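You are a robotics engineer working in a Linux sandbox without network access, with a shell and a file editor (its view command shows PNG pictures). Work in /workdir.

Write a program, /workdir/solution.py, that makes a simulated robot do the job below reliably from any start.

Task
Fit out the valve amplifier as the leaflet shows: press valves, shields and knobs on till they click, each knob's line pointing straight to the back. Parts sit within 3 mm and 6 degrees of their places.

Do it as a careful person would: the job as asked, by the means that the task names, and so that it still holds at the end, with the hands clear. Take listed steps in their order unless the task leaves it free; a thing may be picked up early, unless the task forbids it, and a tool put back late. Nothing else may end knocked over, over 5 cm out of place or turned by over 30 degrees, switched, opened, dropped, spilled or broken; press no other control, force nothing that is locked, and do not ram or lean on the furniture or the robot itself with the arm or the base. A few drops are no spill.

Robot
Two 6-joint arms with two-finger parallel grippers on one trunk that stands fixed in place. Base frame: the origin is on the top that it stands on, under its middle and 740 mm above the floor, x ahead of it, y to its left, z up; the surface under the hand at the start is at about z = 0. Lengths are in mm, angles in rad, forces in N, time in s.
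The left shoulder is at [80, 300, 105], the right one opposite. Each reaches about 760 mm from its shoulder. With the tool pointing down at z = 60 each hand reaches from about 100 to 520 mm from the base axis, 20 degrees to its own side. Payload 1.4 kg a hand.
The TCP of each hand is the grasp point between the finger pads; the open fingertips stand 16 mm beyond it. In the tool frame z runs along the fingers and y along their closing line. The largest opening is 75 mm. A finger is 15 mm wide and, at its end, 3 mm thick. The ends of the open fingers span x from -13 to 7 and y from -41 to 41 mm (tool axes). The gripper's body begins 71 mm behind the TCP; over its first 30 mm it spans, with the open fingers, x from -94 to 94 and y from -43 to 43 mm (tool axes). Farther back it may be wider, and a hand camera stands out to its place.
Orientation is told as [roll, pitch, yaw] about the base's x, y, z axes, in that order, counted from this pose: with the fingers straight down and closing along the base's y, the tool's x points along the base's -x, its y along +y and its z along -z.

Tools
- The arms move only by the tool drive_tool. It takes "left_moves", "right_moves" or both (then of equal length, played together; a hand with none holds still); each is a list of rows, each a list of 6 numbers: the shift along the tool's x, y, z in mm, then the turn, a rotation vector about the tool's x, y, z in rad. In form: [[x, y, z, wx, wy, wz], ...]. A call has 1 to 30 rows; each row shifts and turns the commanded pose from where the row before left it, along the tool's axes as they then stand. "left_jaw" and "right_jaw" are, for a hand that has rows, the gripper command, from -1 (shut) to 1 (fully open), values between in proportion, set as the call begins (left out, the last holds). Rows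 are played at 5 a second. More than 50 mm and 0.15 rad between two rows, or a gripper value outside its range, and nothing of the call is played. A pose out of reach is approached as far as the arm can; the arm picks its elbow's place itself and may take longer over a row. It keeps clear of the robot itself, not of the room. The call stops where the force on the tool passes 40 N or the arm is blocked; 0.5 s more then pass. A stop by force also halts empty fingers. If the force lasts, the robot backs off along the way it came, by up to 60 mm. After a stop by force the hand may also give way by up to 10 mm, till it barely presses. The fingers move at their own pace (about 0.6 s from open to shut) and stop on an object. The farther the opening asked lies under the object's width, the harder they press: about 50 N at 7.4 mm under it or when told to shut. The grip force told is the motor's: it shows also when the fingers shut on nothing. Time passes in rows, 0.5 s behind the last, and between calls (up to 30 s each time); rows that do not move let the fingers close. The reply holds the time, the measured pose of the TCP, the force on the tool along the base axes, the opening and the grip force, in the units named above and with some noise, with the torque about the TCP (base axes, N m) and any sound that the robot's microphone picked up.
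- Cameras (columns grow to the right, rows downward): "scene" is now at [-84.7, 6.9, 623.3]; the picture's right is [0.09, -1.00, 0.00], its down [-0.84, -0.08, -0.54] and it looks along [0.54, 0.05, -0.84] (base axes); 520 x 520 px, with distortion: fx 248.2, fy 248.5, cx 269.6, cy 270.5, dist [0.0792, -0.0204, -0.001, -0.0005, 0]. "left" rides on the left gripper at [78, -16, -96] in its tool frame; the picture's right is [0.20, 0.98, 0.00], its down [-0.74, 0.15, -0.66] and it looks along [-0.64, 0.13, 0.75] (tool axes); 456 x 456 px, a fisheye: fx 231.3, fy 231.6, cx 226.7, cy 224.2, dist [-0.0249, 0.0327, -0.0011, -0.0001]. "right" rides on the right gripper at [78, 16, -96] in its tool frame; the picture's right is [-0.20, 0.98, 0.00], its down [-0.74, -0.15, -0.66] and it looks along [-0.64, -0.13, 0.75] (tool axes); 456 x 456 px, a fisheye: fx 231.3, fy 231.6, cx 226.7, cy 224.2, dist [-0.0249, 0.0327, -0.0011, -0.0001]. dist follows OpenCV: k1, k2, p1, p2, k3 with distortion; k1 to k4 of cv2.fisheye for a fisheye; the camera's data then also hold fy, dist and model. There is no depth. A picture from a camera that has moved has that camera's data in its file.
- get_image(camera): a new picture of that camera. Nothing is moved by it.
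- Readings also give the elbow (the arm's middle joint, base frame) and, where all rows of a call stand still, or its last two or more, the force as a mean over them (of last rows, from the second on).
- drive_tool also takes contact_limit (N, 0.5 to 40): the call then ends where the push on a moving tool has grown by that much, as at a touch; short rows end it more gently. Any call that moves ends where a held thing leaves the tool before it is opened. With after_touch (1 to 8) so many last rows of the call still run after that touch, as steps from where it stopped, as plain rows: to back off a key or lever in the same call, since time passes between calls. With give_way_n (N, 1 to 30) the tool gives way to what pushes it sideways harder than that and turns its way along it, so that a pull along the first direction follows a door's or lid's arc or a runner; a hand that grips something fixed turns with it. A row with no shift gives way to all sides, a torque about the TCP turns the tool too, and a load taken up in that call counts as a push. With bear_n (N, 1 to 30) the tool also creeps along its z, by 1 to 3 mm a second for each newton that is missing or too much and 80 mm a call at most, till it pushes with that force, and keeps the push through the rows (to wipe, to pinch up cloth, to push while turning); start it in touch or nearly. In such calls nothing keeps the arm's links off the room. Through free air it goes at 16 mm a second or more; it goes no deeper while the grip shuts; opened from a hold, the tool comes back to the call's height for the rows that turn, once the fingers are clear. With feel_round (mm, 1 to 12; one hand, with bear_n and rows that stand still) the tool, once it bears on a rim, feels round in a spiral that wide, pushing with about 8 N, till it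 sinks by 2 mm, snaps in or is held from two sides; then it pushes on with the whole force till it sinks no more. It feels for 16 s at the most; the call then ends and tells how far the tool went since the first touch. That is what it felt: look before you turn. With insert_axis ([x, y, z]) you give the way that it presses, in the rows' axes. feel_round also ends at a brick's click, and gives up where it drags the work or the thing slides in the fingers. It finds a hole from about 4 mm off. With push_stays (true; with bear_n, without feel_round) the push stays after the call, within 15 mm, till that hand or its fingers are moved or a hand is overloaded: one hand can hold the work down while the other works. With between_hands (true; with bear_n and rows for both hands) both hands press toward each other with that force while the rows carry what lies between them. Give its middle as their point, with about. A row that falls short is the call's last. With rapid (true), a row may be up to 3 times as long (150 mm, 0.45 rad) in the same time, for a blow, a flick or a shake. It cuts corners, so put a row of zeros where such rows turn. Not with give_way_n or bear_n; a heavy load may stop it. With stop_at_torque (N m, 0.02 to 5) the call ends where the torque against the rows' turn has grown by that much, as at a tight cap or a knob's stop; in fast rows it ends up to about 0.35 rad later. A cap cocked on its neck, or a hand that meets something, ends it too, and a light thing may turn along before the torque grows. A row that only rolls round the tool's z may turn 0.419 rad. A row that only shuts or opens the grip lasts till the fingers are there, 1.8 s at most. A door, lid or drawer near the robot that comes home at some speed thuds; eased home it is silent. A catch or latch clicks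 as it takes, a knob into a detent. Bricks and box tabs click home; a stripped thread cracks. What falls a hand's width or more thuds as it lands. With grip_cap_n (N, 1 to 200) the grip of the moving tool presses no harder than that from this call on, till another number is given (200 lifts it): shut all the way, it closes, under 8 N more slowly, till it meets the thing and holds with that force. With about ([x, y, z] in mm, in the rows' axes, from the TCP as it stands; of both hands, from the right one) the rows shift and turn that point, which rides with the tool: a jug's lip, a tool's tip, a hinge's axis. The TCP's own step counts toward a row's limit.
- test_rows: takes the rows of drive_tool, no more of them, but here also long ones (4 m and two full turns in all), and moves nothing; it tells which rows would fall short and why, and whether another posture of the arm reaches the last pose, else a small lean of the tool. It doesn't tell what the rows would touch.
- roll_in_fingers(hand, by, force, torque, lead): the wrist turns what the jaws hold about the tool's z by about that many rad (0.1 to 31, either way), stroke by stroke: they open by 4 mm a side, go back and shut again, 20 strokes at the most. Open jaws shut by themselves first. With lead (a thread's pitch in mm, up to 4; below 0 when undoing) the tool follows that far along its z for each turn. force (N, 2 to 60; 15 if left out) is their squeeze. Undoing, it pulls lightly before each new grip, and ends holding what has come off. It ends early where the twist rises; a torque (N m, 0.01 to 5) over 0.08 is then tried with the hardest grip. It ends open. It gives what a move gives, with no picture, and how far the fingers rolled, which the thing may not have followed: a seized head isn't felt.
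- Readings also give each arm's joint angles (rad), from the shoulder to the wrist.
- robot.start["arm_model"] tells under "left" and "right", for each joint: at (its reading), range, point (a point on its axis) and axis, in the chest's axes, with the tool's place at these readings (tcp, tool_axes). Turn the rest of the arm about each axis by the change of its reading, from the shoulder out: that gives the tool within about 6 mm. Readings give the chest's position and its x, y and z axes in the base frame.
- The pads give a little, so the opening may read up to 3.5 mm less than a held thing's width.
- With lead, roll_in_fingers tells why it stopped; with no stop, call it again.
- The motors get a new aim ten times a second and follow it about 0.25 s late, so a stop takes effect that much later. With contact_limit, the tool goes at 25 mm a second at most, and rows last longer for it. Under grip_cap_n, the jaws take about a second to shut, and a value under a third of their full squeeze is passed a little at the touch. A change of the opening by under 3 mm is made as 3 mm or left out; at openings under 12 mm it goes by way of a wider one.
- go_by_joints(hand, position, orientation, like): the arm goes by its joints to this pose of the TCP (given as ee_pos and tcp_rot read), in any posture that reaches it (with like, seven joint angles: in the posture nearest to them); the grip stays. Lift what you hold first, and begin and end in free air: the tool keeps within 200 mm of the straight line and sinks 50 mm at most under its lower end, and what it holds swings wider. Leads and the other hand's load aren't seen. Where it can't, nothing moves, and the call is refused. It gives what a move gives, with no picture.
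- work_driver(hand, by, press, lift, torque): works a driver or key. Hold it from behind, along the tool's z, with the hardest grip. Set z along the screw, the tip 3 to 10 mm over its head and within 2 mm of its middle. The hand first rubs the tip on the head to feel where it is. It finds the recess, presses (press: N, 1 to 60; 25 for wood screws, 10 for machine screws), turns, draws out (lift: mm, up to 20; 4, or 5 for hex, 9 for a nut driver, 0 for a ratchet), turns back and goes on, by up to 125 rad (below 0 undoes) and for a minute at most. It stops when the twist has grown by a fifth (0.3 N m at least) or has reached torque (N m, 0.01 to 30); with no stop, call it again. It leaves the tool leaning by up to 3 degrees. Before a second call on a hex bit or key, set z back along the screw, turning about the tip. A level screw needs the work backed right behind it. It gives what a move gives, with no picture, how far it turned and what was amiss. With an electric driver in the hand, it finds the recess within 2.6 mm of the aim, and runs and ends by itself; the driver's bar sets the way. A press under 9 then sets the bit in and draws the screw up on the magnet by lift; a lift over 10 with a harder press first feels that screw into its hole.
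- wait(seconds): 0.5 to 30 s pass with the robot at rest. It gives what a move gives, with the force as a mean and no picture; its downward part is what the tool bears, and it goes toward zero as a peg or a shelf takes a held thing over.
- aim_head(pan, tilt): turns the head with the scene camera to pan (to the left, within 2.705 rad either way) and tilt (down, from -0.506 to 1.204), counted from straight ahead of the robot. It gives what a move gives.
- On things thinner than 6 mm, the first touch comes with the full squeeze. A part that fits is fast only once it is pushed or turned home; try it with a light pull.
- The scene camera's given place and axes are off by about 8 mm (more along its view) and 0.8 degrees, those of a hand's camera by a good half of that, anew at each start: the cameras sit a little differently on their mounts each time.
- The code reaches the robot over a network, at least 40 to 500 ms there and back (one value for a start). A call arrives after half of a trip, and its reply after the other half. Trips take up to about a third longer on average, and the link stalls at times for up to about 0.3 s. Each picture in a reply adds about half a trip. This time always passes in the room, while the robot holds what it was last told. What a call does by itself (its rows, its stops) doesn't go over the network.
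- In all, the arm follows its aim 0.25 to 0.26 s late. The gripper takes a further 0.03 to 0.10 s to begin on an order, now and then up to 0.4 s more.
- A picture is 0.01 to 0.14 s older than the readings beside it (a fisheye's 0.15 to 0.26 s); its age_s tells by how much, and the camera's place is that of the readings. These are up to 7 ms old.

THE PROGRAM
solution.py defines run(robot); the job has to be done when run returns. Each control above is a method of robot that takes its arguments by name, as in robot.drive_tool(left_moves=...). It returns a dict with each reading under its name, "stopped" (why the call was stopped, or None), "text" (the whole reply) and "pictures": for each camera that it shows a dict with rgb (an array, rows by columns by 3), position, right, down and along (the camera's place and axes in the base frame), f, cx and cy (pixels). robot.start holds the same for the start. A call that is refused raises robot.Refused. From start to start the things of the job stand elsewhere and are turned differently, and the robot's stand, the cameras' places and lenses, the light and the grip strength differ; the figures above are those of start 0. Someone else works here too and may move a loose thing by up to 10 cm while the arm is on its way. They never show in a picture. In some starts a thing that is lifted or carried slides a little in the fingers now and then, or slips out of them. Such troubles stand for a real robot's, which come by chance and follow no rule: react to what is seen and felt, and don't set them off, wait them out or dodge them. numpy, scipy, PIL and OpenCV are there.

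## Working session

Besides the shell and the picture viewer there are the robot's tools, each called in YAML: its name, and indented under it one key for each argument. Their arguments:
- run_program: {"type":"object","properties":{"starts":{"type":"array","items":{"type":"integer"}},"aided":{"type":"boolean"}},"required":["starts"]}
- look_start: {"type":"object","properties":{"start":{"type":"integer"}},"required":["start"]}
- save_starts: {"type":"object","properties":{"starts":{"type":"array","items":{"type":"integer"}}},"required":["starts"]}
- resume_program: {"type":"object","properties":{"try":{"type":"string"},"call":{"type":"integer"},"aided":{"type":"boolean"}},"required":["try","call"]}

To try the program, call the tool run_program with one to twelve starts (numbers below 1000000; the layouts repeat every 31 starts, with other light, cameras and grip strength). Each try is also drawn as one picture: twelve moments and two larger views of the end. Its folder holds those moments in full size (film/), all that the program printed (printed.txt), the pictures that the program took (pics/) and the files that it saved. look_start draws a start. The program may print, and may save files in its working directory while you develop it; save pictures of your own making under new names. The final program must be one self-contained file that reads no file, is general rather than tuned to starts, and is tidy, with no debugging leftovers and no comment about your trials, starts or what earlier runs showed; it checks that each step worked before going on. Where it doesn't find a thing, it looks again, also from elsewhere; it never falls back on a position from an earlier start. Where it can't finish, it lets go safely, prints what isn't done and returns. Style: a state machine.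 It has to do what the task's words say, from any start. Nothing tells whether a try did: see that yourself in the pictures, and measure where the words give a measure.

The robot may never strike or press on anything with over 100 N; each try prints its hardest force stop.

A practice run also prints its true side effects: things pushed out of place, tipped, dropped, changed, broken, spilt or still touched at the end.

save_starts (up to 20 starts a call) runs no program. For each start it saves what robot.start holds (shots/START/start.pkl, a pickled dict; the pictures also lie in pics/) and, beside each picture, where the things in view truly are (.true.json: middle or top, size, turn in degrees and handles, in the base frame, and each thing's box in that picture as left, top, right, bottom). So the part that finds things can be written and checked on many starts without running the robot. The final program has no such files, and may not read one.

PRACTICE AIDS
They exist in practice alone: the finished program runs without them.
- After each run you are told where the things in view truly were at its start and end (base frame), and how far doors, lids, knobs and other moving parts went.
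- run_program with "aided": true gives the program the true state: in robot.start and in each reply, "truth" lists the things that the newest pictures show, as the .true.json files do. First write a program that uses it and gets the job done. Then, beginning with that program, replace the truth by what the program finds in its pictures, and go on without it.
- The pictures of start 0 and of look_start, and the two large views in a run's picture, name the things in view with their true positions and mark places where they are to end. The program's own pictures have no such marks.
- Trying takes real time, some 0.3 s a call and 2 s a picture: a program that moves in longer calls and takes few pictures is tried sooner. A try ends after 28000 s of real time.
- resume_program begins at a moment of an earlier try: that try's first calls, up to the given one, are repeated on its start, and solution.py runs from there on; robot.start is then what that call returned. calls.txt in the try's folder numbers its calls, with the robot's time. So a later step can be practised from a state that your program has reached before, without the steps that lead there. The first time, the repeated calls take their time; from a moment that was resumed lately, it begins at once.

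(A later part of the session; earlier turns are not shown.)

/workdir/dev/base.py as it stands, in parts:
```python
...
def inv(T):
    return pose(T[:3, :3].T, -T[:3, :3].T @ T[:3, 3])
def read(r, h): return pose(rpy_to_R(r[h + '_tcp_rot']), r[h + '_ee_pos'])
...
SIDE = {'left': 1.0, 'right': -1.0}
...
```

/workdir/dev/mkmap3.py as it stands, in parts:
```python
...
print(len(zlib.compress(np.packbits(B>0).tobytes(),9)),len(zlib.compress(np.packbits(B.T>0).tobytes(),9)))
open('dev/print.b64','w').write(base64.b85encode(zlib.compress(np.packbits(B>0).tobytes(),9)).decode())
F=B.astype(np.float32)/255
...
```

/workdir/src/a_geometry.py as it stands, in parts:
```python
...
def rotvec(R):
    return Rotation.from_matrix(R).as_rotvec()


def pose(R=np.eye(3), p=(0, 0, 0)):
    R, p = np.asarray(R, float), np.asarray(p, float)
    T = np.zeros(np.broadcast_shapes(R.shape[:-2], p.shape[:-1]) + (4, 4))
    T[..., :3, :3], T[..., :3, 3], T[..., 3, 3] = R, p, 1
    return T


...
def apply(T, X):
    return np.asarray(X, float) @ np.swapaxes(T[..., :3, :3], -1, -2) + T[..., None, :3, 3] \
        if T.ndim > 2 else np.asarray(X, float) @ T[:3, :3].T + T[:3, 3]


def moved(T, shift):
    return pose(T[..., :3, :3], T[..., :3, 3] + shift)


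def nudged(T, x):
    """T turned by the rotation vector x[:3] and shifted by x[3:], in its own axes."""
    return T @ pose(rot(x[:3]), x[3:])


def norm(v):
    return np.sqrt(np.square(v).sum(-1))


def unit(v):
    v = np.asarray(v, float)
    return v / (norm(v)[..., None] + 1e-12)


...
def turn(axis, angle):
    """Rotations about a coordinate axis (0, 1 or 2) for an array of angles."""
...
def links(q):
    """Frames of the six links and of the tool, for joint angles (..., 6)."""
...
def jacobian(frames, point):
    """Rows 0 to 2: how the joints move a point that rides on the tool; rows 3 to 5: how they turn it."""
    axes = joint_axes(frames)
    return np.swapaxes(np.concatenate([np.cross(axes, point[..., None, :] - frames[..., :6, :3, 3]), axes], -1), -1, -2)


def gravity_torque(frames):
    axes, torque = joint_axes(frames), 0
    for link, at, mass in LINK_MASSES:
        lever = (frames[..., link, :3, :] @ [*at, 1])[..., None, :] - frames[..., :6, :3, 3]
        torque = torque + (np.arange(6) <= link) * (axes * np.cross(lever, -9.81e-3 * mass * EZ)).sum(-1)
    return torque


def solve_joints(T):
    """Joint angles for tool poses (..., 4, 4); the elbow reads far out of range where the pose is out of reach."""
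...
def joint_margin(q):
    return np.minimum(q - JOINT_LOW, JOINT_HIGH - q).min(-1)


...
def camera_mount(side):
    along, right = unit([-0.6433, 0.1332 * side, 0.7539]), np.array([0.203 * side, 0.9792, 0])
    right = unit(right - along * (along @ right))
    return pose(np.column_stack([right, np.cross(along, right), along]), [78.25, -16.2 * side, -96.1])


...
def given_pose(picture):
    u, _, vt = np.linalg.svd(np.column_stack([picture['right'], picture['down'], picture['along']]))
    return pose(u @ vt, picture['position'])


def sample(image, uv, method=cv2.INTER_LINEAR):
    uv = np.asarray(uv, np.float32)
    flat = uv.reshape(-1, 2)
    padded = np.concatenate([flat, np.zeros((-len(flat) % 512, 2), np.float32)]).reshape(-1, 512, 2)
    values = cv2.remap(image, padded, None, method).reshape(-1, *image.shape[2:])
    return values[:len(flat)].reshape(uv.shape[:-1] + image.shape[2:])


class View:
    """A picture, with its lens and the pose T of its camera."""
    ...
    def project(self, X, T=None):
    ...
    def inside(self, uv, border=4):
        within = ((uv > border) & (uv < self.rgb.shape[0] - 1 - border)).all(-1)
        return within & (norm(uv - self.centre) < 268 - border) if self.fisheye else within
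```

```bash
cd /workdir && python3 - <<'E'
b=open('dev/print.b64').read()
lines=[b[i:i+110] for i in range(0,len(b),110)]
txt='\n'.join("    '%s'"%l for l in lines)
assert "'" not in b and '\\' not in b
src='''

# ---------------------------------------------------------------- the amplifier
# The world frame sits on the table under the middle of the chassis, x towards its back.

DECK = 55.0
LARGE_SOCKETS = [np.array([56.0, y, DECK + 12]) for y in (55, 0, -55)]
SMALL_SOCKETS = [np.array([0.0, y, DECK + 8]) for y in (55, 0, -55)]
SHAFTS = [np.array([-60.0, y, DECK + 16]) for y in (105, 35, -35, -105)]

# The lettering on the deck, one bit a cell, seen from above with the back at the top.
PRINT_CELL, PRINT_CORNER, PRINT_SHAPE = 0.5, np.array([48.0, 170.0]), (290, 680)
PRINT_BITS = (
%s)
# Patches of the print that are matched: x, y, half height, half width.
PATCHES = np.array(
    [(-9.6, y, 8, w) for y, w in ((140, 16), (122, 14), (104, 16))]
    + [(-9.6, y, 6, w) for y, w in ((-104, 16), (-122, 14), (-140, 16))]
    + [(31, y, 5, w) for y, w in ((55, 21), (0, 17), (-55, 17))]
    + [(-23, y, 5.5, 9) for y in (55, 0, -55)]
    + [(-83.5, y, 6, w) for y, w in ((105, 14), (35, 14), (-35, 19), (-105, 20))]
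    + [p for _, y, _ in SHAFTS for p in ((-44.5, y, 5.5, 13), (-61, y + 16, 15, 5.5), (-61, y - 16, 15, 5.5))])


def deck_grid(pad=0):
    x, y = np.meshgrid(*(PRINT_CORNER[i] - PRINT_CELL * np.arange(-pad, PRINT_SHAPE[i] + pad) for i in (0, 1)),
                       indexing='ij')
    return np.stack([x, y, np.full_like(x, DECK)], -1)


def draw_print():
    bits = np.unpackbits(np.frombuffer(zlib.decompress(base64.b85decode(PRINT_BITS)), np.uint8))
    ink, grid = bits.reshape(PRINT_SHAPE).astype(float), deck_grid()
    for shaft in SHAFTS:
        for angle in np.arange(-135, 136, 27) * DEG:
            tick = np.abs((grid - shaft) @ turn(2, angle) - 17.5 * EX) / PRINT_CELL
            ink += np.clip(3.5 - tick[..., 0], 0, 1) * np.clip(1.3 - tick[..., 1], 0, 1)
    return cv2.GaussianBlur(ink.astype(np.float32), (0, 0), 0.8)


PRINT = draw_print()


def peak(scores):
    """The best score of a table and its row and column, to a fraction of a cell."""
    _, best, _, (c, r) = cv2.minMaxLoc(scores)
    if not (0 < r < scores.shape[0] - 1 and 0 < c < scores.shape[1] - 1):
        return -1.0, np.zeros(2)
    vertex = [0.5 * (a - b) / min(a + b - 2 * best, -1e-9) for a, _, b in (scores[r - 1:r + 2, c], scores[r, c - 1:c + 2])]
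    return best, np.array([r, c]) + vertex


def match_print(view, T, search):
    """The patches that show in a view whose pose is about T: their places on the deck and in the picture."""
    pad = int(search / PRINT_CELL)
    seen = sample(view.rgb[..., 1].astype(np.float32), view.project(deck_grid(pad), T), cv2.INTER_CUBIC)
    ink = cv2.GaussianBlur(PRINT, (0, 0), 1.5) if search > 5 else PRINT
    places, pixels = [], []
    for patch in PATCHES:
        place = np.array([*patch[:2], DECK])
        if not view.inside(view.project(place, T), 5):
            continue
        (r0, c0), (r1, c1) = (np.round((PRINT_CORNER - patch[:2] + s * patch[2:]) / PRINT_CELL).astype(int)
                              for s in (-1, 1))
        score, at = peak(cv2.matchTemplate(seen[r0:r1 + 2 * pad, c0:c1 + 2 * pad], ink[r0:r1, c0:c1],
                                           cv2.TM_CCOEFF_NORMED))
        if score > 0.55:
            places.append(place)
            pixels.append(view.project(place - [*(at - pad) * PRINT_CELL, 0], T))
    return np.reshape(places, (-1, 3)), np.reshape(pixels, (-1, 2))


def track_print(view, spread):
    """Refines a view's pose, known to the covariance spread, on the print.

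    Gives the pose, the number of patches that agree with it and their information matrix."""
    prior, x = np.linalg.cholesky(np.linalg.inv(spread)).T, np.zeros(6)
    doubt = np.sqrt(np.trace(spread[3:, 3:]) + 200 ** 2 * np.trace(spread[:3, :3]))
    for search, slack in ((28, 6.0), (8, 2.0), (3, 0.5), (2, 0.3))[0 if doubt > 5 else 1 if doubt > 1.5 else 2:]:
        places, pixels = match_print(view, nudged(view.T, x), search)
        if len(places) < 3:
            return view.T, 0, np.zeros((6, 6))

        def misfit(x):
            return (view.project(places, nudged(view.T, x)) - pixels) / slack

        for _ in range(8):
            error = misfit(x)
            slope = np.stack([(misfit(x + d) - error).ravel() / 1e-5 for d in 1e-5 * np.eye(6)], 1)
            weight = np.repeat(1 / (1 + np.square(error).sum(1) / 2), 2)
            information = slope.T @ (weight[:, None] * slope)
            x = x - np.linalg.solve(information + prior.T @ prior, slope.T @ (weight * error.ravel()) + prior.T @ prior @ x)
    return nudged(view.T, x), int((norm(error) * slack < 0.8).sum()), information


def locate_amplifier(view):
    """The world frame in the base frame, from the red deck in a view of the scene camera, or None."""
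    cell = 4.0
    x, y = np.meshgrid(np.arange(60, 560, cell), np.arange(-440, 440, cell), indexing='ij')
    grid = np.stack([x, y, np.full_like(x, DECK)], -1)
    r, g, b = np.moveaxis(sample(view.rgb, view.project(grid)).astype(np.float32) + 4, -1, 0)
    red = ((r > 1.7 * g) & (b > 0.8 * g)).astype(np.float32)
    u, v = np.meshgrid(np.arange(-140, 141, cell), np.arange(-210, 211, cell), indexing='ij')
    found = []
    for yaw in np.arange(-30, 31, 3) * DEG:
        a, c = np.moveaxis(np.stack([u, v], -1) @ turn(2, yaw)[:2, :2], -1, 0)
        deck, front = (np.abs(a) < 95) & (np.abs(c) < 170), (a > -135) & (a < -95) & (np.abs(c) < 170)
        model = np.where(deck, 1.0 * ((a < 10) | (np.abs(c) < 80)), np.where(front, 0, -1.5)).astype(np.float32)
        score, at = peak(cv2.matchTemplate(red, model, cv2.TM_CCORR))
        found.append((score / model.clip(0).sum(), yaw, *(grid[0, 0, :2] + [140, 210] + cell * at)))
    score, yaw, x, y = max(found)
    return pose(turn(2, yaw), [x, y, 0]) if score > 0.4 else None


# ---------------------------------------------------------------- calibration

class Calibration:
    """Where an arm's hand truly is for given readings; learnt from pictures of the print.

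    Its values: joint offsets, sag per unit of gravity torque, backlash, camera mount and the pose of the base."""
    MEAN = np.concatenate([np.zeros(6), np.array([0, 0.05, 0.05, 0.1, 0.1, 0.1]) * DEG,
                           np.array([0.17, 0.03, 0.03, 0.03, 0.07, 0.07]) * DEG, np.zeros(12)])
    SPREAD = np.concatenate([np.array([0.8, 0.8, 0.8, 2.5, 1.2, 1.5]) * DEG, np.array([0.01, 0.08, 0.08, 0.3, 0.3, 0.3]) * DEG,
                             np.full(6, 0.04 * DEG), [0.5 * DEG] * 3, [3.0] * 3, [0.8 * DEG] * 2, [2 * DEG, 15, 15, 3]])
    NOISE = np.diag(np.square([0.08 * DEG] * 3 + [0.3] * 3))

    def __init__(self, side, base):
        self.nominal_mount, self.nominal_base = camera_mount(side), base
        self.values, self.covariance = self.MEAN.copy(), np.diag(self.SPREAD ** 2)
        self.samples = []

    @property
    def mount(self):
        return nudged(self.nominal_mount, self.values[18:24])

    @property
    def base(self):
        return nudged(self.nominal_base, self.values[24:])

    def joint_error(self, q, slack):
        v = self.values
        return v[:6] + v[6:12] * gravity_torque(links(q)) - v[12:18] * slack

    def frames(self, q, slack=0.0):
        return self.base @ links(q + self.joint_error(q, slack))

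    def readings_for(self, T, slack=0.0):
        true = solve_joints(inv(self.base) @ T)
        return true - self.joint_error(true - self.joint_error(true, slack), slack)

    def camera(self, q, slack):
        """The camera's pose, and how it turns and shifts, in its own axes, with each of the values."""
        frames = self.frames(q, slack)
        T, base, torque = frames[6] @ self.mount, self.base, gravity_torque(links(q))
        by_joints = np.roll(jacobian(frames, T[:3, 3]), 3, 0)
        by_base = np.block([[base[:3, :3], np.zeros((3, 3))],
                            [np.cross(base[:3, :3].T, T[:3, 3] - base[:3, 3]).T, base[:3, :3]]])
        own = np.kron(np.eye(2), T[:3, :3].T)
        return T, np.hstack([own @ by_joints, own @ by_joints * torque, -own @ by_joints * slack, np.eye(6), own @ by_base])

    def learn(self, q, slack, T, information):
        weight = np.linalg.inv(np.linalg.inv(information + 1e-4 * np.eye(6)) + self.NOISE)
        self.samples = self.samples[:20] + self.samples[20:][-40:] + [(q, slack, T, weight)]
        for _ in range(3 if len(self.samples) < 8 else 1):
            normal, pull = np.diag(self.SPREAD ** -2), (self.MEAN - self.values) / self.SPREAD ** 2
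            for k, (q, slack, T, weight) in enumerate(self.samples):
                model, slope = self.camera(q, slack)
                gap = inv(model) @ T
                error = np.concatenate([rotvec(gap[:3, :3]), gap[:3, 3]])
                if 5 < len(self.samples) != k + 1:
                    weight = weight / (1 + error @ weight @ error / 30)
                normal, pull = normal + slope.T @ weight @ slope, pull + slope.T @ weight @ error
            self.covariance = np.linalg.inv(normal)
            self.values = self.values + self.covariance @ pull
''' % txt
open('src/b_amp.py','w').write(src)
E
cat > dev/lib.py <<'E'
import glob,pickle,sys,json,time
for f in sorted(glob.glob('/workdir/src/[a-x]_*.py')): exec(compile(open(f).read(),f,'exec'))
np.set_printoptions(precision=2,suppress=True,linewidth=200)
E
cat > dev/t_cal.py <<'E'
exec(open('/workdir/dev/lib.py').read())
for s in range(31):
    st=pickle.load(open(f'shots/{s}/start.pkl','rb'));p=st['pictures']['scene']
    W=locate_amplifier(View(p,given_pose(p)))
    print(s,None if W is None else (W[:2,3],round(np.arctan2(W[1,0],W[0,0])/DEG)),end=' | ')
print()
for run in ('008_start3','008_start8','008_start15'):
    L=pickle.load(open(f'runs/{run}/log.pkl','rb'))
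    st=L[0]['start'];p=st['pictures']['scene'];W=locate_amplifier(View(p,given_pose(p)))
    amp=[t for e in L if e.get('truth') for t in e['truth'] if 'chassis' in t['name']][0]['centre']
    for h,s in SIDE.items():
        B=pose(p=[60,300*s,0]);cal=Calibration(s,inv(W)@B);qp=None;slack=np.zeros(6);out=[];t0=time.time()
        for e in L:
            if e.get('cam')==h:
                p=e['pic'];q=solve_joints(inv(B)@given_pose(p)@inv(camera_mount(s)))
                if qp is not None: slack=np.clip(slack+(q-qp)/cal.MEAN[12:18],-1,1)
                qp=q
                T,J=cal.camera(q,slack);v=View(p,T)
                T2,n,H=track_print(v,J@cal.covariance@J.T+cal.NOISE)
                out.append((n,norm(T2[:3,3]-T[:3,3]),norm(rotvec(T2[:3,:3]@T[:3,:3].T))/DEG))
                if n>=8: cal.learn(q,slack,T2,H)
        out=np.array(out);print(run,h,time.time()-t0);print(out[:22].T.round(1)); print(np.median(out[10:],0))
        v=cal.values;b=inv(B)@pose(p=[*amp[:2],0])@cal.base
        print('off',v[:6]/DEG,'flex',v[6:12]/DEG,'back',v[12:18]/DEG,'mount',v[18:21]/DEG,v[21:24],'base',rotvec(b[:3,:3])/DEG,b[:3,3])
E
python3 dev/t_cal.py
```

```text
0 (array([285.39,  50.72]), 3) | 1 (array([280.06,  42.24]), 3) | 2 (array([ 240.94, -103.65]), 0) | 3 (array([276.08,  43.37]), 0) | 4 (array([303.94, -45.27]), 3) | 5 (array([304.59, -60.3 ]), -3) | 6 (array([272.72, -49.  ]), 0) | 7 (array([280.07, -45.97]), 0) | 8 (array([267.05, -48.57]), 0) | 9 (array([ 234.  , -108.29]), 0) | 10 (array([276.2 , -46.27]), -3) | 11 (array([271.11,  62.97]), 0) | 12 (array([279.14,  54.19]), 0) | 13 (array([273.74,  51.71]), 0) | 14 (array([284.07, -48.67]), 0) | 15 (array([295.92,  -3.61]), 0) | 16 (array([273.95,   5.81]), 0) | 17 (array([270.24, -40.29]), 0) | 18 (array([279.91,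 -61.67]), 0) | 19 (array([275.1 , -42.62]), 0) | 20 (array([283.12,  55.97]), 3) | 21 (array([283.98,  60.69]), 3) | 22 (array([271.1 ,  56.86]), 3) | 23 (array([278.08, -57.93]), 3) | 24 (array([268.22,  61.18]), 3) | 25 (array([273.22,  46.83]), 0) | 26 (array([ 247.56, -101.01]), 3) | 27 (array([288.1 , -50.23]), 0) | 28 (array([286.77,  62.71]), 3) | 29 None | 30 (array([280.01, -61.62]), 3) | 
008_start3 left 5.520289182662964
[[22.  25.  21.  21.  20.  19.  19.  19.  12.  26.  23.  24.  24.  23.  26.  13.  18.  14.  25.  17.  14.  24. ]
 [17.1  3.   2.9  0.9  0.3  1.3  0.4  0.5  0.1  0.7  0.4  0.5  0.3  0.2  0.2  0.2  0.4  0.3  0.2  0.2  0.3  0.5]
 [ 1.5  0.2  0.5  0.2  0.1  0.1  0.1  0.1  0.1  0.2  0.2  0.2  0.2  0.1  0.   0.   0.1  0.   0.1  0.1  0.   0.1]]
[22.    0.27  0.06]
off [-0.02  0.27 -0.24 -0.18  0.48 -0.53] flex [0.   0.05 0.07 0.28 0.67 0.14] back [0.18 0.06 0.04 0.04 0.07 0.09] mount [0.02 0.14 0.22] [-2.12  2.17 -4.05] base [ 0.1  -1.16 -0.1 ] [ 3.21 -0.85 -1.46]
008_start3 right 5.277494668960571
[[14.  22.  28.  22.  21.  19.  26.  28.  21.  24.  23.  28.  21.  25.  27.  21.  21.  24.  24.  17.  27.  20. ]
 [20.6  3.6  2.5  1.6  0.4  0.3  0.9  0.1  0.5  0.3  0.1  0.4  0.9  0.3  0.2  0.5  0.3  0.5  0.5  0.1  0.1  0.3]
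 [ 2.9  0.2  0.8  0.3  0.1  0.1  0.1  0.1  0.3  0.1  0.2  0.1  0.3  0.   0.1  0.1  0.1  0.1  0.1  0.1  0.1  0. ]]
[23.    0.27  0.08]
off [-0.02  0.5  -0.4  -2.93  0.39  0.88] flex [0.   0.04 0.06 0.23 0.53 0.17] back [0.16 0.02 0.03 0.03 0.06 0.08] mount [0.14 0.12 0.15] [ 1.06 -0.12  1.4 ] base [-0.16 -1.03 -0.13] [-11.    -1.21   1.33]
008_start8 left 4.653242826461792
[[20.  20.  21.  22.  25.  26.  19.  21.  23.  24.  21.  25.  22.  23.  23.  18.  21.  19.  25.  21.  24.  14. ]
 [33.8  2.7  1.2  1.   1.2  0.5  0.7  1.3  0.8  0.5  0.7  0.7  0.8  0.4  0.3  0.2  0.6  0.3  0.4  0.2  0.2  0.1]
 [ 4.5  1.3  1.   0.3  0.1  0.1  0.2  0.2  0.2  0.1  0.1  0.1  0.1  0.1  0.   0.   0.1  0.1  0.   0.1  0.1  0. ]]
[21.5   0.29  0.07]
off [ 0.    0.32 -0.43 -3.83 -0.12 -2.93] flex [0.   0.05 0.13 0.06 0.74 0.16] back [0.17 0.   0.02 0.03 0.05 0.09] mount [ 0.25  0.42 -0.11] [ 0.53 -0.53  1.46] base [ 0.08 -1.12  0.03] [-14.31   4.33   0.82]
008_start8 right 4.733644247055054
[[19.  20.  17.  18.  22.  26.  26.  27.  25.  28.  18.  18.  13.  18.  17.  16.  27.  26.  19.  21.  26.  21. ]
 [19.   3.8  2.4  1.2  1.4  1.   0.6  0.3  1.1  1.1  0.8  0.4  0.4  0.3  0.9  0.4  0.4  0.4  0.2  0.3  0.7  0.2]
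 [ 3.4  0.5  0.5  0.6  0.2  0.1  0.1  0.1  0.1  0.4  0.2  0.1  0.1  0.1  0.3  0.1  0.   0.1  0.1  0.1  0.1  0.1]]
[20.    0.28  0.07]
off [ 0.05 -0.01 -0.13 -0.93 -1.45 -2.06] flex [0.   0.04 0.02 0.25 0.56 0.1 ] back [0.16 0.05 0.02 0.02 0.07 0.07] mount [ 0.06  0.57 -0.04] [ 2.76 -2.14 -2.64] base [-0.02 -0.54  0.3 ] [-2.85  3.41  0.31]
008_start15 left 4.499906539916992
[[24.  25.  22.  22.  21.  13.  20.  23.  22.  23.  18.  21.  26.  14.  20.  10.  23.  21.  27.  16.  17.  24. ]
 [10.2  4.   2.8  1.1  0.4  0.4  0.7  0.6  0.6  0.2  0.1  1.2  0.3  0.3  0.3  0.3  0.1  0.2  0.3  0.3  0.3  0.4]
 [ 2.2  0.8  0.6  0.2  0.3  0.1  0.1  0.1  0.1  0.1  0.   0.3  0.   0.1  0.1  0.1  0.   0.1  0.   0.   0.   0. ]]
[21.    0.26  0.05]
off [ 0.02  0.51 -0.02  0.35 -0.05 -1.95] flex [0.   0.04 0.03 0.26 0.64 0.17] back [0.16 0.04 0.02 0.03 0.07 0.08] mount [-0.21  0.12  0.01] [-2.56  4.92 -3.99] base [ 0.23 -1.43  0.13] [ 2.64  0.7  -1.82]
008_start15 right 4.470243692398071
[[ 0.   7.  17.  24.  16.  15.  17.  25.  16.  15.  25.  13.  15.  12.  19.  21.  26.  22.  20.  16.  14.  22. ]
 [ 0.  10.9  8.1  3.4  1.1  1.   0.7  0.8  0.4  0.2  0.2  0.5  0.4  0.2  0.3  0.6  0.5  0.5  0.4  0.4  0.5  0.4]
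 [ 0.   3.7  3.4  0.8  0.2  0.1  0.2  0.1  0.1  0.1  0.1  0.1  0.1  0.   0.   0.1  0.1  0.1  0.1  0.   0.1  0.2]]
[20.    0.36  0.08]
off [-0.02  0.27  0.1  -3.75  0.31 -1.05] flex [0.   0.04 0.02 0.26 0.52 0.16] back [0.15 0.03 0.02 0.03 0.06 0.06] mount [-0.18  0.16  0.13] [-1.7   0.55 -0.01] base [-0.13 -1.03 -0.14] [-13.54   0.19   0.86]
```

```bash
cd /workdir && cat > src/c_space.py <<'E'


# ---------------------------------------------------------------- free space

def spheres(radius, *spans):
    """Spheres (x, y, z, radius) on a grid; each span is a number or (first, last, count)."""
    axes = [np.linspace(*span) if isinstance(span, tuple) else [span] for span in spans]
    return np.stack(np.meshgrid(*axes, [radius]), -1).reshape(-1, 4)


# A finger's slices along the tool's z: z, back edge, thickness.
FINGER_SLICES = [(14, -10, 4), (10, -15, 5), (5, -19, 6), (0, -23, 7), (-6, -27, 9), (-13, -33, 11), (-21, -39, 14),
                 (-31, -48, 18), (-43, -58, 23)]
FINGER = np.concatenate([spheres(t / 2, (5 - t / 2, back + t / 2, 4), t / 2, z) for z, back, t in FINGER_SLICES])
PALM = np.concatenate([spheres(16, (-12, -88, 4), (-32, 32, 4), -67), spheres(32, -44, 0, (-95, -170, 4)),
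                       spheres(18, -82, 0, -90)])
# Spheres that ride on the links, by link.
LINK_SPHERES = {0: spheres(48, (0, 20, 2), 0, (45, 105, 2)), 1: spheres(42, 0, 0, (50, 264, 6)),
                2: np.concatenate([spheres(36, (20, 200, 6), 0, 58), spheres(42, 245, 0, 60)]),
                3: np.concatenate([spheres(35, 74, 0, (0, 70, 3)), spheres(35, 35, 0, 45)])}


def hand_spheres(side, opening):
    finger = FINGER + [0, opening / 2, 0, 0]
    slider = spheres(15, (-10, -55, 3), opening / 2 + 12, -62)
    camera = np.concatenate([spheres(21, 82, -17 * side, -104), spheres(10, (55, -5, 5), -8 * side, -114)])
    return np.concatenate([finger, finger * [1, -1, 1, 1], slider, slider * [1, -1, 1, 1], PALM, camera])


class Box:
    def __init__(self, T, half):
        self.T, self.half, self.centre, self.reach = T, np.asarray(half, float), T[:3, 3], norm(np.asarray(half))

    def distance(self, X):
        d = np.abs((X - self.centre) @ self.T[:3, :3]) - self.half
        return norm(np.maximum(d, 0)) + np.minimum(d.max(-1), 0)


def block(low, high):
    return Box(pose(p=np.add(low, high) / 2), np.subtract(high, low) / 2)


class Rod:
    def __init__(self, start, end, radius):
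        self.centre, self.axis, self.half = np.add(start, end) / 2, unit(np.subtract(end, start)), norm(np.subtract(end, start)) / 2
        self.radius, self.reach = radius, np.hypot(self.half, radius)

    def distance(self, X):
        d = X - self.centre
        along = d @ self.axis
        out, over = np.sqrt(np.maximum(np.square(d).sum(-1) - along ** 2, 0)) - self.radius, np.abs(along) - self.half
        return np.hypot(np.maximum(out, 0), np.maximum(over, 0)) + np.minimum(np.maximum(out, over), 0)


class Ball:
    def __init__(self, centre, radius):
        self.centre, self.reach = centre, radius

    def distance(self, X):
        return norm(X - self.centre) - self.reach


def gaps(X, radii, obstacles, far=40.0):
    """How far each of the spheres with centres X (..., 3) stays from the obstacles and the table, up to far."""
    flat, radii = X.reshape(-1, 3), np.broadcast_to(radii, X.shape[:-1]).ravel()
    gap, square = np.minimum(flat[:, 2] - radii, far), np.square(flat).sum(1)
    for obstacle in obstacles:
        c = obstacle.centre
        near = np.flatnonzero(square - 2 * flat @ c + c @ c < np.square(gap.clip(0) + radii + obstacle.reach))
        gap[near] = np.minimum(gap[near], obstacle.distance(flat[near]) - radii[near])
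    return gap.reshape(X.shape[:-1])
E
cat > dev/t_self.py <<'E'
exec(open('/workdir/dev/lib.py').read())
import re
from scipy.optimize import minimize
D=[]
for run in ('008_start3','008_start8','008_start15'):
    for e in pickle.load(open(f'runs/{run}/log.pkl','rb')):
        if 'probes' in e:
            s=SIDE[e['h']]
            for Ts,t in e['probes']:
                m=re.search(r"\(row (\d+): ([^;]*)",t)
                if not m or 'body' not in m.group(2): continue
                k=int(m.group(1))-1
                if k<1: continue
                Ts=moved(np.array(Ts),[-60,-300*s,0]);q=solve_joints(Ts[k-1:k+1])
                if joint_margin(q).min()<0: continue
                D.append((s,q))
print(len(D))
out=[]
for s,q in D:
    F=links(q.mean(0));H=hand_spheres(s,75);X=apply(F[6],H[:,:3]);R=H[:,3]
    X=np.vstack([X,apply(F[3],LINK_SPHERES[3][:,:3])]);R=np.r_[R,LINK_SPHERES[3][:,3]]
    res=[]
    for l in (0,1):
        Y=apply(F[l],LINK_SPHERES[l][:,:3]);d=norm(X[:,None]-Y)-R[:,None]-LINK_SPHERES[l][:,3]
        i,j=np.unravel_index(d.argmin(),d.shape);res.append((d.min(),l,i,j,X[i,2]))
    out.append(min(res))
out=np.array(out);print(np.percentile(out[:,0],[0,5,25,50,75,95,100]),len(H))
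import collections
G=collections.defaultdict(list)
for o in out:G[(int(o[1]),int(o[3]),int(o[2]))].append(o[0])
for k in sorted(G):
    if len(G[k])>4:print(k,H[k[2]] if k[2]<len(H) else 'link',len(G[k]),np.percentile(G[k],[0,25,50,75,100]))
E
python3 dev/t_self.py
```

```text
1234
[-27.78 -14.35  -5.76  -0.94   7.19  34.55 168.8 ] 105
(0, 2, 0) [ 3.  39.5 14.   2. ] 6 [-3.6  -2.36  2.93 13.52 36.34]
(0, 2, 24) [ -2.   44.5 -21.    7. ] 8 [-21.22 -14.65  -8.81  -1.11   6.07]
(0, 2, 28) [ -4.   46.5 -31.    9. ] 5 [-12.89  -7.96  -1.52   6.07  36.65]
(0, 2, 32) [ -6.5  49.  -43.   11.5] 20 [-22.13  -3.33   3.76  26.39  45.15]
(0, 2, 33) [-19.83  49.   -43.    11.5 ] 5 [-6.63 -4.52 -0.93  5.41 18.33]
(0, 2, 56) [ -0.5 -43.  -13.    5.5] 6 [-15.01  -9.21   1.26   8.83  41.54]
(0, 2, 60) [ -2.  -44.5 -21.    7. ] 6 [-23.6  -11.46  -7.52  -3.32  15.02]
(0, 2, 64) [ -4.  -46.5 -31.    9. ] 8 [-14.05  -1.47   8.73  34.86  37.69]
(0, 2, 68) [ -6.5 -49.  -43.   11.5] 15 [-23.73  -4.44   2.46  21.47  40.37]
(0, 2, 70) [-33.17 -49.   -43.    11.5 ] 5 [-8.99 -7.43 11.36 12.47 38.91]
(0, 2, 71) [-46.5 -49.  -43.   11.5] 5 [-9.71 -6.99 -4.6  -2.87 13.07]
(0, 2, 72) [-10.   49.5 -62.   15. ] 59 [-23.48  -9.05   3.07  24.08  47.01]
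(0, 2, 73) [-32.5  49.5 -62.   15. ] 8 [-15.54  -9.09   1.94  14.01  34.85]
(0, 2, 74) [-55.   49.5 -62.   15. ] 11 [-18.04  -2.24  27.84  31.3   42.24]
(0, 2, 75) [-10.  -49.5 -62.   15. ] 35 [-21.4  -12.32   5.24  14.3   43.36]
(0, 2, 76) [-32.5 -49.5 -62.   15. ] 7 [-5.37  9.72 16.02 26.7  34.79]
(0, 2, 77) [-55.  -49.5 -62.   15. ] 21 [-18.38  -2.59   5.83  33.33  50.43]
(0, 2, 99) [  82.   17. -104.   21.] 133 [-27.78 -10.64  -1.7   21.33 107.1 ]
(0, 3, 28) [ -4.   46.5 -31.    9. ] 7 [-7.24 -4.22 -2.93 -0.42  2.03]
(0, 3, 32) [ -6.5  49.  -43.   11.5] 22 [-5.29 -1.96  0.92 11.3  32.79]
(0, 3, 35) [-46.5  49.  -43.   11.5] 9 [-8.14 -7.52 -6.36  0.62 44.94]
(0, 3, 52) [  0.5 -42.   -6.    4.5] 7 [-7.09 -3.42 -1.81 -1.05  5.19]
(0, 3, 68) [ -6.5 -49.  -43.   11.5] 13 [-9.44 -4.03 -3.27 -0.1  20.98]
(0, 3, 72) [-10.   49.5 -62.   15. ] 64 [-8.38 -1.26  2.51  5.95 29.94]
(0, 3, 73) [-32.5  49.5 -62.   15. ] 5 [-4.66 -0.03  2.31  3.95 27.29]
(0, 3, 74) [-55.   49.5 -62.   15. ] 21 [ -5.5   -3.75   0.86   4.85 141.7 ]
(0, 3, 75) [-10.  -49.5 -62.   15. ] 71 [ -5.86   0.36   2.3    6.49 168.8 ]
(0, 3, 76) [-32.5 -49.5 -62.   15. ] 15 [-6.73 -1.07  1.3   3.94 26.81]
(0, 3, 77) [-55.  -49.5 -62.   15. ] 24 [-5.73 -2.74  1.47 17.76 44.02]
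(0, 3, 95) [ -44.    0. -120.   32.] 6 [-8.17 -4.89 -3.03 -1.3  -1.08]
(0, 3, 96) [ -44.    0. -145.   32.] 11 [-6.3  -6.03 -4.59 -3.66  5.19]
(0, 3, 99) [  82.   17. -104.   21.] 246 [-12.58  -5.75  -2.72   1.29  35.69]
(0, 3, 100) [  55.    8. -114.   10.] 14 [-2.38  2.4   7.92 18.06 33.66]
(0, 3, 101) [  40.    8. -114.   10.] 5 [-2.93 -0.8  -0.41  4.93  7.13]
(0, 3, 105) link 103 [-10.89  -6.31  -2.89   9.53  38.83]
(1, 0, 99) [  82.   17. -104.   21.] 79 [-13.3   -5.88  -1.73   1.73  67.8 ]
(1, 1, 99) [  82.   17. -104.   21.] 37 [-17.87 -13.18 -11.09  -7.14  34.33]
```

```bash
cd /workdir && cat >> dev/t_self.py <<'E'
k=0
for (s,q),o in zip(D,out):
    if o[0]>18:
        k+=1
        if k%5: continue
        F=links(q.mean(0));H=hand_spheres(s,75);X=apply(F[6],H[:,:3]);i=(X[:,0]-H[:,3]).argmin()
        print(s,q.mean(0),'gap',o[0].round(),'tcp',F[6,:3,3].round(),'minx',(X[i]-[H[i,3],0,0]).round(),i,'cam',X[99].round(),'minz',(X[:,2]-H[:,3]).min().round())
E
python3 dev/t_self.py | tail -42
```

```text
(0, 3, 96) [ -44.    0. -145.   32.] 11 [-6.3  -6.03 -4.59 -3.66  5.19]
(0, 3, 99) [  82.   17. -104.   21.] 246 [-12.58  -5.75  -2.72   1.29  35.69]
(0, 3, 100) [  55.    8. -114.   10.] 14 [-2.38  2.4   7.92 18.06 33.66]
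(0, 3, 101) [  40.    8. -114.   10.] 5 [-2.93 -0.8  -0.41  4.93  7.13]
(0, 3, 105) link 103 [-10.89  -6.31  -2.89   9.53  38.83]
(1, 0, 99) [  82.   17. -104.   21.] 79 [-13.3   -5.88  -1.73   1.73  67.8 ]
(1, 1, 99) [  82.   17. -104.   21.] 37 [-17.87 -13.18 -11.09  -7.14  34.33]
1.0 [-1.18 -0.51  0.87  1.18 -0.32  1.71] gap 20.0 tcp [  49. -147.   60.] minx [ -38. -126.  148.] 81 cam [150. -97. 133.] minz 41.0
1.0 [-1.   -0.62  1.19  0.63 -0.02 -1.25] gap 35.0 tcp [  60. -175.   10.] minx [ -55. -180.  105.] 99 cam [ -34. -180.  105.] minz -19.0
1.0 [ 0.55 -0.43  1.35 -0.1   0.49  0.61] gap 41.0 tcp [139. 202.  10.] minx [ 17. 117.  35.] 99 cam [ 38. 117.  35.] minz -29.0
1.0 [-1.57  0.38  0.6   1.2   0.43  0.3 ] gap 34.0 tcp [  82. -143.   25.] minx [ -32. -263.  123.] 97 cam [  46. -131.  153.] minz -3.0
1.0 [-1.56 -0.24  1.08  0.75  0.54  1.34] gap 40.0 tcp [ 124. -151.   25.] minx [ -32. -164.  149.] 97 cam [ 136. -117.  154.] minz 3.0
-1.0 [ 1.39 -0.18  0.71  1.19 -0.02 -0.6 ] gap 31.0 tcp [ 54. 135.  60.] minx [-28. 174. 117.] 74 cam [ 73.  70. 175.] minz 40.0
-1.0 [-1.03 -0.1   0.91  1.08  0.08  1.37] gap 19.0 tcp [112. -76.  10.] minx [  15. -131.   71.] 81 cam [194. -68. 115.] minz -18.0
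-1.0 [ 1.39 -0.23  1.06  0.79 -0.4  -0.93] gap 28.0 tcp [120. 113.  10.] minx [ -3. 164. 152.] 97 cam [120.  55. 130.] minz -15.0
-1.0 [ 1.61 -0.58  1.28  0.56 -0.6  -0.99] gap 28.0 tcp [119. 141.  25.] minx [-38. 123. 146.] 97 cam [113.  48. 120.] minz -12.0
-1.0 [ 1.6   0.18  0.67  1.36 -0.38 -1.17] gap 45.0 tcp [ 96. 134.  60.] minx [-40. 231. 164.] 97 cam [120. 171. 186.] minz 26.0
1.0 [-1.04 -0.07  0.89  0.73  0.64 -0.44] gap 23.0 tcp [ 162. -109.   10.] minx [  18. -102.   63.] 99 cam [  39. -102.   63.] minz -25.0
1.0 [ 1.67  0.16  0.84  0.96 -0.45 -0.71] gap 45.0 tcp [ 84. 142.  10.] minx [-55. 216. 127.] 97 cam [ 99. 143. 143.] minz -10.0
1.0 [ 0.76 -0.55  1.27  0.08  0.35  0.42] gap 30.0 tcp [119. 214.  25.] minx [ 16. 111.  43.] 99 cam [ 37. 111.  43.] minz -8.0
1.0 [-0.55  0.11  0.92  0.96 -0.47 -0.86] gap 29.0 tcp [  43. -149.   10.] minx [  15. -116.    2.] 0 cam [  46. -173.  141.] minz -10.0
1.0 [-1.4  -0.38  1.12  0.72  0.32  1.14] gap 31.0 tcp [ 115. -132.   10.] minx [  -9. -155.   45.] 81 cam [135. -65. 124.] minz -16.0
1.0 [ 0.89 -0.82  1.17  0.78  0.16 -0.82] gap 25.0 tcp [102. 116.  25.] minx [ 19. 133.  91.] 74 cam [120.   1.  89.] minz 1.0
-1.0 [ 1.03 -0.06  0.83  1.17 -0.17  1.66] gap 25.0 tcp [ 56. 123.  10.] minx [-19. 220.  84.] 99 cam [  2. 220.  84.] minz -19.0
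-1.0 [-1.63 -0.07  0.89  0.93  0.22  0.74] gap 40.0 tcp [  57. -144.   10.] minx [ -57. -189.   49.] 81 cam [ 102. -119.  133.] minz -9.0
-1.0 [-1.6   0.22  0.78  1.07  0.33  0.65] gap 37.0 tcp [  75. -124.   10.] minx [ -40. -226.  126.] 97 cam [ 101. -134.  141.] minz -11.0
-1.0 [ 1.25 -0.49  1.11  0.87 -0.58  1.96] gap 28.0 tcp [105. 140.  10.] minx [-12. 216.  63.] 99 cam [  9. 216.  63.] minz -16.0
-1.0 [-1.61 -0.53  1.11  0.72  0.53  1.61] gap 50.0 tcp [ 114. -182.   60.] minx [ -40. -143.  180.] 97 cam [ 133. -168.  191.] minz 33.0
1.0 [-0.25 -0.46  1.4  -0.17 -0.83 -0.21] gap 24.0 tcp [ 159. -173.   25.] minx [ 33. -91.  35.] 99 cam [ 54. -91.  35.] minz -11.0
1.0 [ 0.64 -1.08  1.32  0.4  -0.3   0.71] gap 25.0 tcp [185. 110.  60.] minx [31. 98. 53.] 99 cam [52. 98. 53.] minz 32.0
1.0 [-1.41  0.06  0.8   1.11  0.08  1.23] gap 36.0 tcp [  76. -124.   10.] minx [ -34. -162.   65.] 81 cam [ 138. -116.  128.] minz -20.0
1.0 [-1.38 -0.57  1.32  0.08  1.07 -0.09] gap 18.0 tcp [ 175. -142.   60.] minx [  -7. -145.  152.] 97 cam [ 59. -85.  26.] minz 5.0
1.0 [ 0.44 -0.56  1.29  0.61  0.6   1.24] gap 23.0 tcp [ 66. 173.  25.] minx [-20. 143. 138.] 99 cam [  1. 143. 138.] minz -8.0
1.0 [-0.01 -0.19  1.29  0.58 -0.9  -0.84] gap 24.0 tcp [  87. -151.   25.] minx [  38. -115.  150.] 99 cam [  59. -115.  150.] minz -21.0
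1.0 [ 1.16 -0.89  1.39  0.31 -0.06  0.86] gap 18.0 tcp [ 60. 196.  10.] minx [-61. 112.  38.] 99 cam [-40. 112.  38.] minz -23.0
-1.0 [ 1.89 -0.45  1.31  0.38 -0.72 -0.59] gap 19.0 tcp [ 79. 167.  10.] minx [-76. 125. 128.] 97 cam [70. 53. 79.] minz -30.0
-1.0 [-1.53  0.15  0.78  1.1   0.37  0.49] gap 38.0 tcp [  86. -117.   25.] minx [ -23. -223.  143.] 97 cam [  97. -111.  158.] minz 4.0
-1.0 [-2.2  -0.1   1.3   0.31  0.98  0.49] gap 25.0 tcp [  58. -176.   10.] minx [-118. -113.   89.] 97 cam [ 54. -85. 108.] minz -33.0
-1.0 [-1.54 -0.22  0.95  1.02  0.43 -1.06] gap 21.0 tcp [  38. -119.   10.] minx [-85. -81.  87.] 99 cam [-64. -81.  87.] minz -19.0
-1.0 [ 0.86 -0.23  0.92  1.11  0.32 -1.9 ] gap 20.0 tcp [ 84. 118.  10.] minx [  7. 121. 108.] 93 cam [186.  66.  78.] minz -11.0
-1.0 [-1.53 -0.44  1.08  0.77  0.57 -1.31] gap 39.0 tcp [  61. -164.   10.] minx [ -81. -124.   50.] 99 cam [ -60. -124.   50.] minz -6.0
-1.0 [ 1.41 -0.56  1.14  0.63  0.03 -1.06] gap 42.0 tcp [ 63. 174.  10.] minx [-44. 179.  80.] 93 cam [114.  77.  87.] minz -17.0
```

```bash
cd /workdir && cat > dev/t_self2.py <<'E'
exec(open('/workdir/dev/t_self.py').read().split('out=[]')[0])
S=[]
for s,q in D:
    F=links(q.mean(0));H=hand_spheres(s,75);X=apply(F[6],H[:,:3]);R=H[:,3]
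    X=np.vstack([X,apply(F[3],LINK_SPHERES[3][:,:3])]);R=np.r_[R,LINK_SPHERES[3][:,3]]
    S.append((s,X,R,F,q.mean(0)))
X=np.array([s[1] for s in S]);R=S[0][2];F=np.array([s[3] for s in S]);sg=np.array([s[0] for s in S])
X0=np.einsum('nij,nkj->nki',inv(F[:,0])[:,:3,:3],X)+inv(F[:,0])[:,None,:3,3]
X1=np.einsum('nij,nkj->nki',inv(F[:,1])[:,:3,:3],X)+inv(F[:,1])[:,None,:3,3]
def g(p):
    a=(block([-100,-p[1],-100],[p[0],p[1],p[2]]).distance(X)-R).min(1)
    b=(Rod([p[3],0,0],[p[3],0,p[4]],p[5]).distance(X0)-R).min(1)
    c=(Rod([0,-p[7],0],[0,p[7],0],p[6]).distance(X1)-R).min(1)
    d=(Rod([0,0,0],[0,0,264],p[8]).distance(X1)-R).min(1)
    return np.array([a,b,c,d])
best=None
for p0 in ([40,100,20,0,80,45,45,45,30],[50,130,60,0,80,45,45,45,30],[40,150,30,0,80,35,45,35,30]):
    r=least_squares(lambda p:g(p).min(0),p0,loss='cauchy',f_scale=4);print(r.x,r.cost,np.percentile(r.fun,[0,5,25,50,75,95,99]),np.bincount(g(r.x).argmin(0)))
    if best is None or r.cost<best.cost:best=r
ok=(X[...,2]-R).min(1)>-3
print(ok.sum(),np.percentile(best.fun[ok],[0,5,25,50,75,95,99]))
for i in np.flatnonzero((best.fun>14)&ok)[:30]: 
    j=(X[i,:,0]-R).argmin();print(sg[i],S[i][4],best.fun[i].round(),F[i,6,:3,3].round(),X[i,j].round(),j)
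E
python3 dev/t_self2.py
```

```text
1234
[ 37.19  96.22  55.16 -10.31 120.02  55.94  43.17  25.7   32.44] 8071.400377013899 [-48.87  -8.59  -3.12   0.05   3.86  11.02  19.19] [400 168 593  73]
[ 37.22  96.21  55.14  -9.01 124.05  54.9   43.26  25.45  32.01] 8082.401760655521 [-48.91  -8.55  -3.22   0.12   3.91  11.06  19.26] [399 174 592  69]
[ 41.93 337.24  14.09  -3.87 121.9   54.62  43.65  24.54  32.23] 11035.554834456245 [-53.6  -13.85  -4.37   0.07   4.43  16.92  28.85] [325 230 609  70]
626 [-16.98  -8.25  -2.87   0.54   4.27  10.64  18.31]
1.0 [ 1.32 -1.09  1.16  0.54 -0.54 -0.19] 14.0 [135. 155. 110.] [ 22.  87. 285.] 108
-1.0 [ 1.39 -0.18  0.71  1.19 -0.02 -0.6 ] 16.0 [ 54. 135.  60.] [-13. 174. 117.] 74
-1.0 [-1.07 -0.6   1.23  0.41  0.91  0.21] 14.0 [193. -69.  60.] [  64. -125.  166.] 97
-1.0 [ 1.6   0.18  0.67  1.36 -0.38 -1.17] 22.0 [ 96. 134.  60.] [ -9. 288. 165.] 108
1.0 [-1.   -0.78  1.22  0.59 -0.51  0.86] 19.0 [  52. -177.   25.] [  -2. -156.  102.] 77
1.0 [ 1.69 -0.31  0.96  0.85 -0.26 -0.62] 18.0 [ 48. 158.  25.] [-30. 243. 187.] 107
1.0 [ 0.11 -0.58  1.1   1.22 -0.88 -0.94] 15.0 [  83. -143.  110.] [ 44. -75. 126.] 72
-1.0 [-0.35 -0.58  1.09  1.2   1.    0.22] 19.0 [101. 118. 110.] [ 18.  75. 205.] 99
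-1.0 [ 1.47  0.37  0.12  1.39 -0.56  1.67] 149.0 [ 80. 284.  60.] [-38. 334.  96.] 99
-1.0 [ 0.44 -0.31  1.15  0.76 -1.27 -0.44] 21.0 [ 165. -104.  110.] [ 53. -53. 162.] 99
-1.0 [-1.61 -0.53  1.11  0.72  0.53  1.61] 16.0 [ 114. -182.   60.] [  -8. -211.  195.] 107
1.0 [-1.34 -0.35  1.03  0.87  0.61  1.51] 14.0 [ 164. -123.   60.] [  36. -154.  171.] 105
1.0 [-1.52  0.27  0.26  1.09  0.23  0.74] 142.0 [  82. -283.   60.] [ -12. -334.  104.] 81
1.0 [-1.61 -0.37  1.2   0.04  0.69 -0.16] 18.0 [  92. -238.   25.] [  -8. -235.  200.] 107
```

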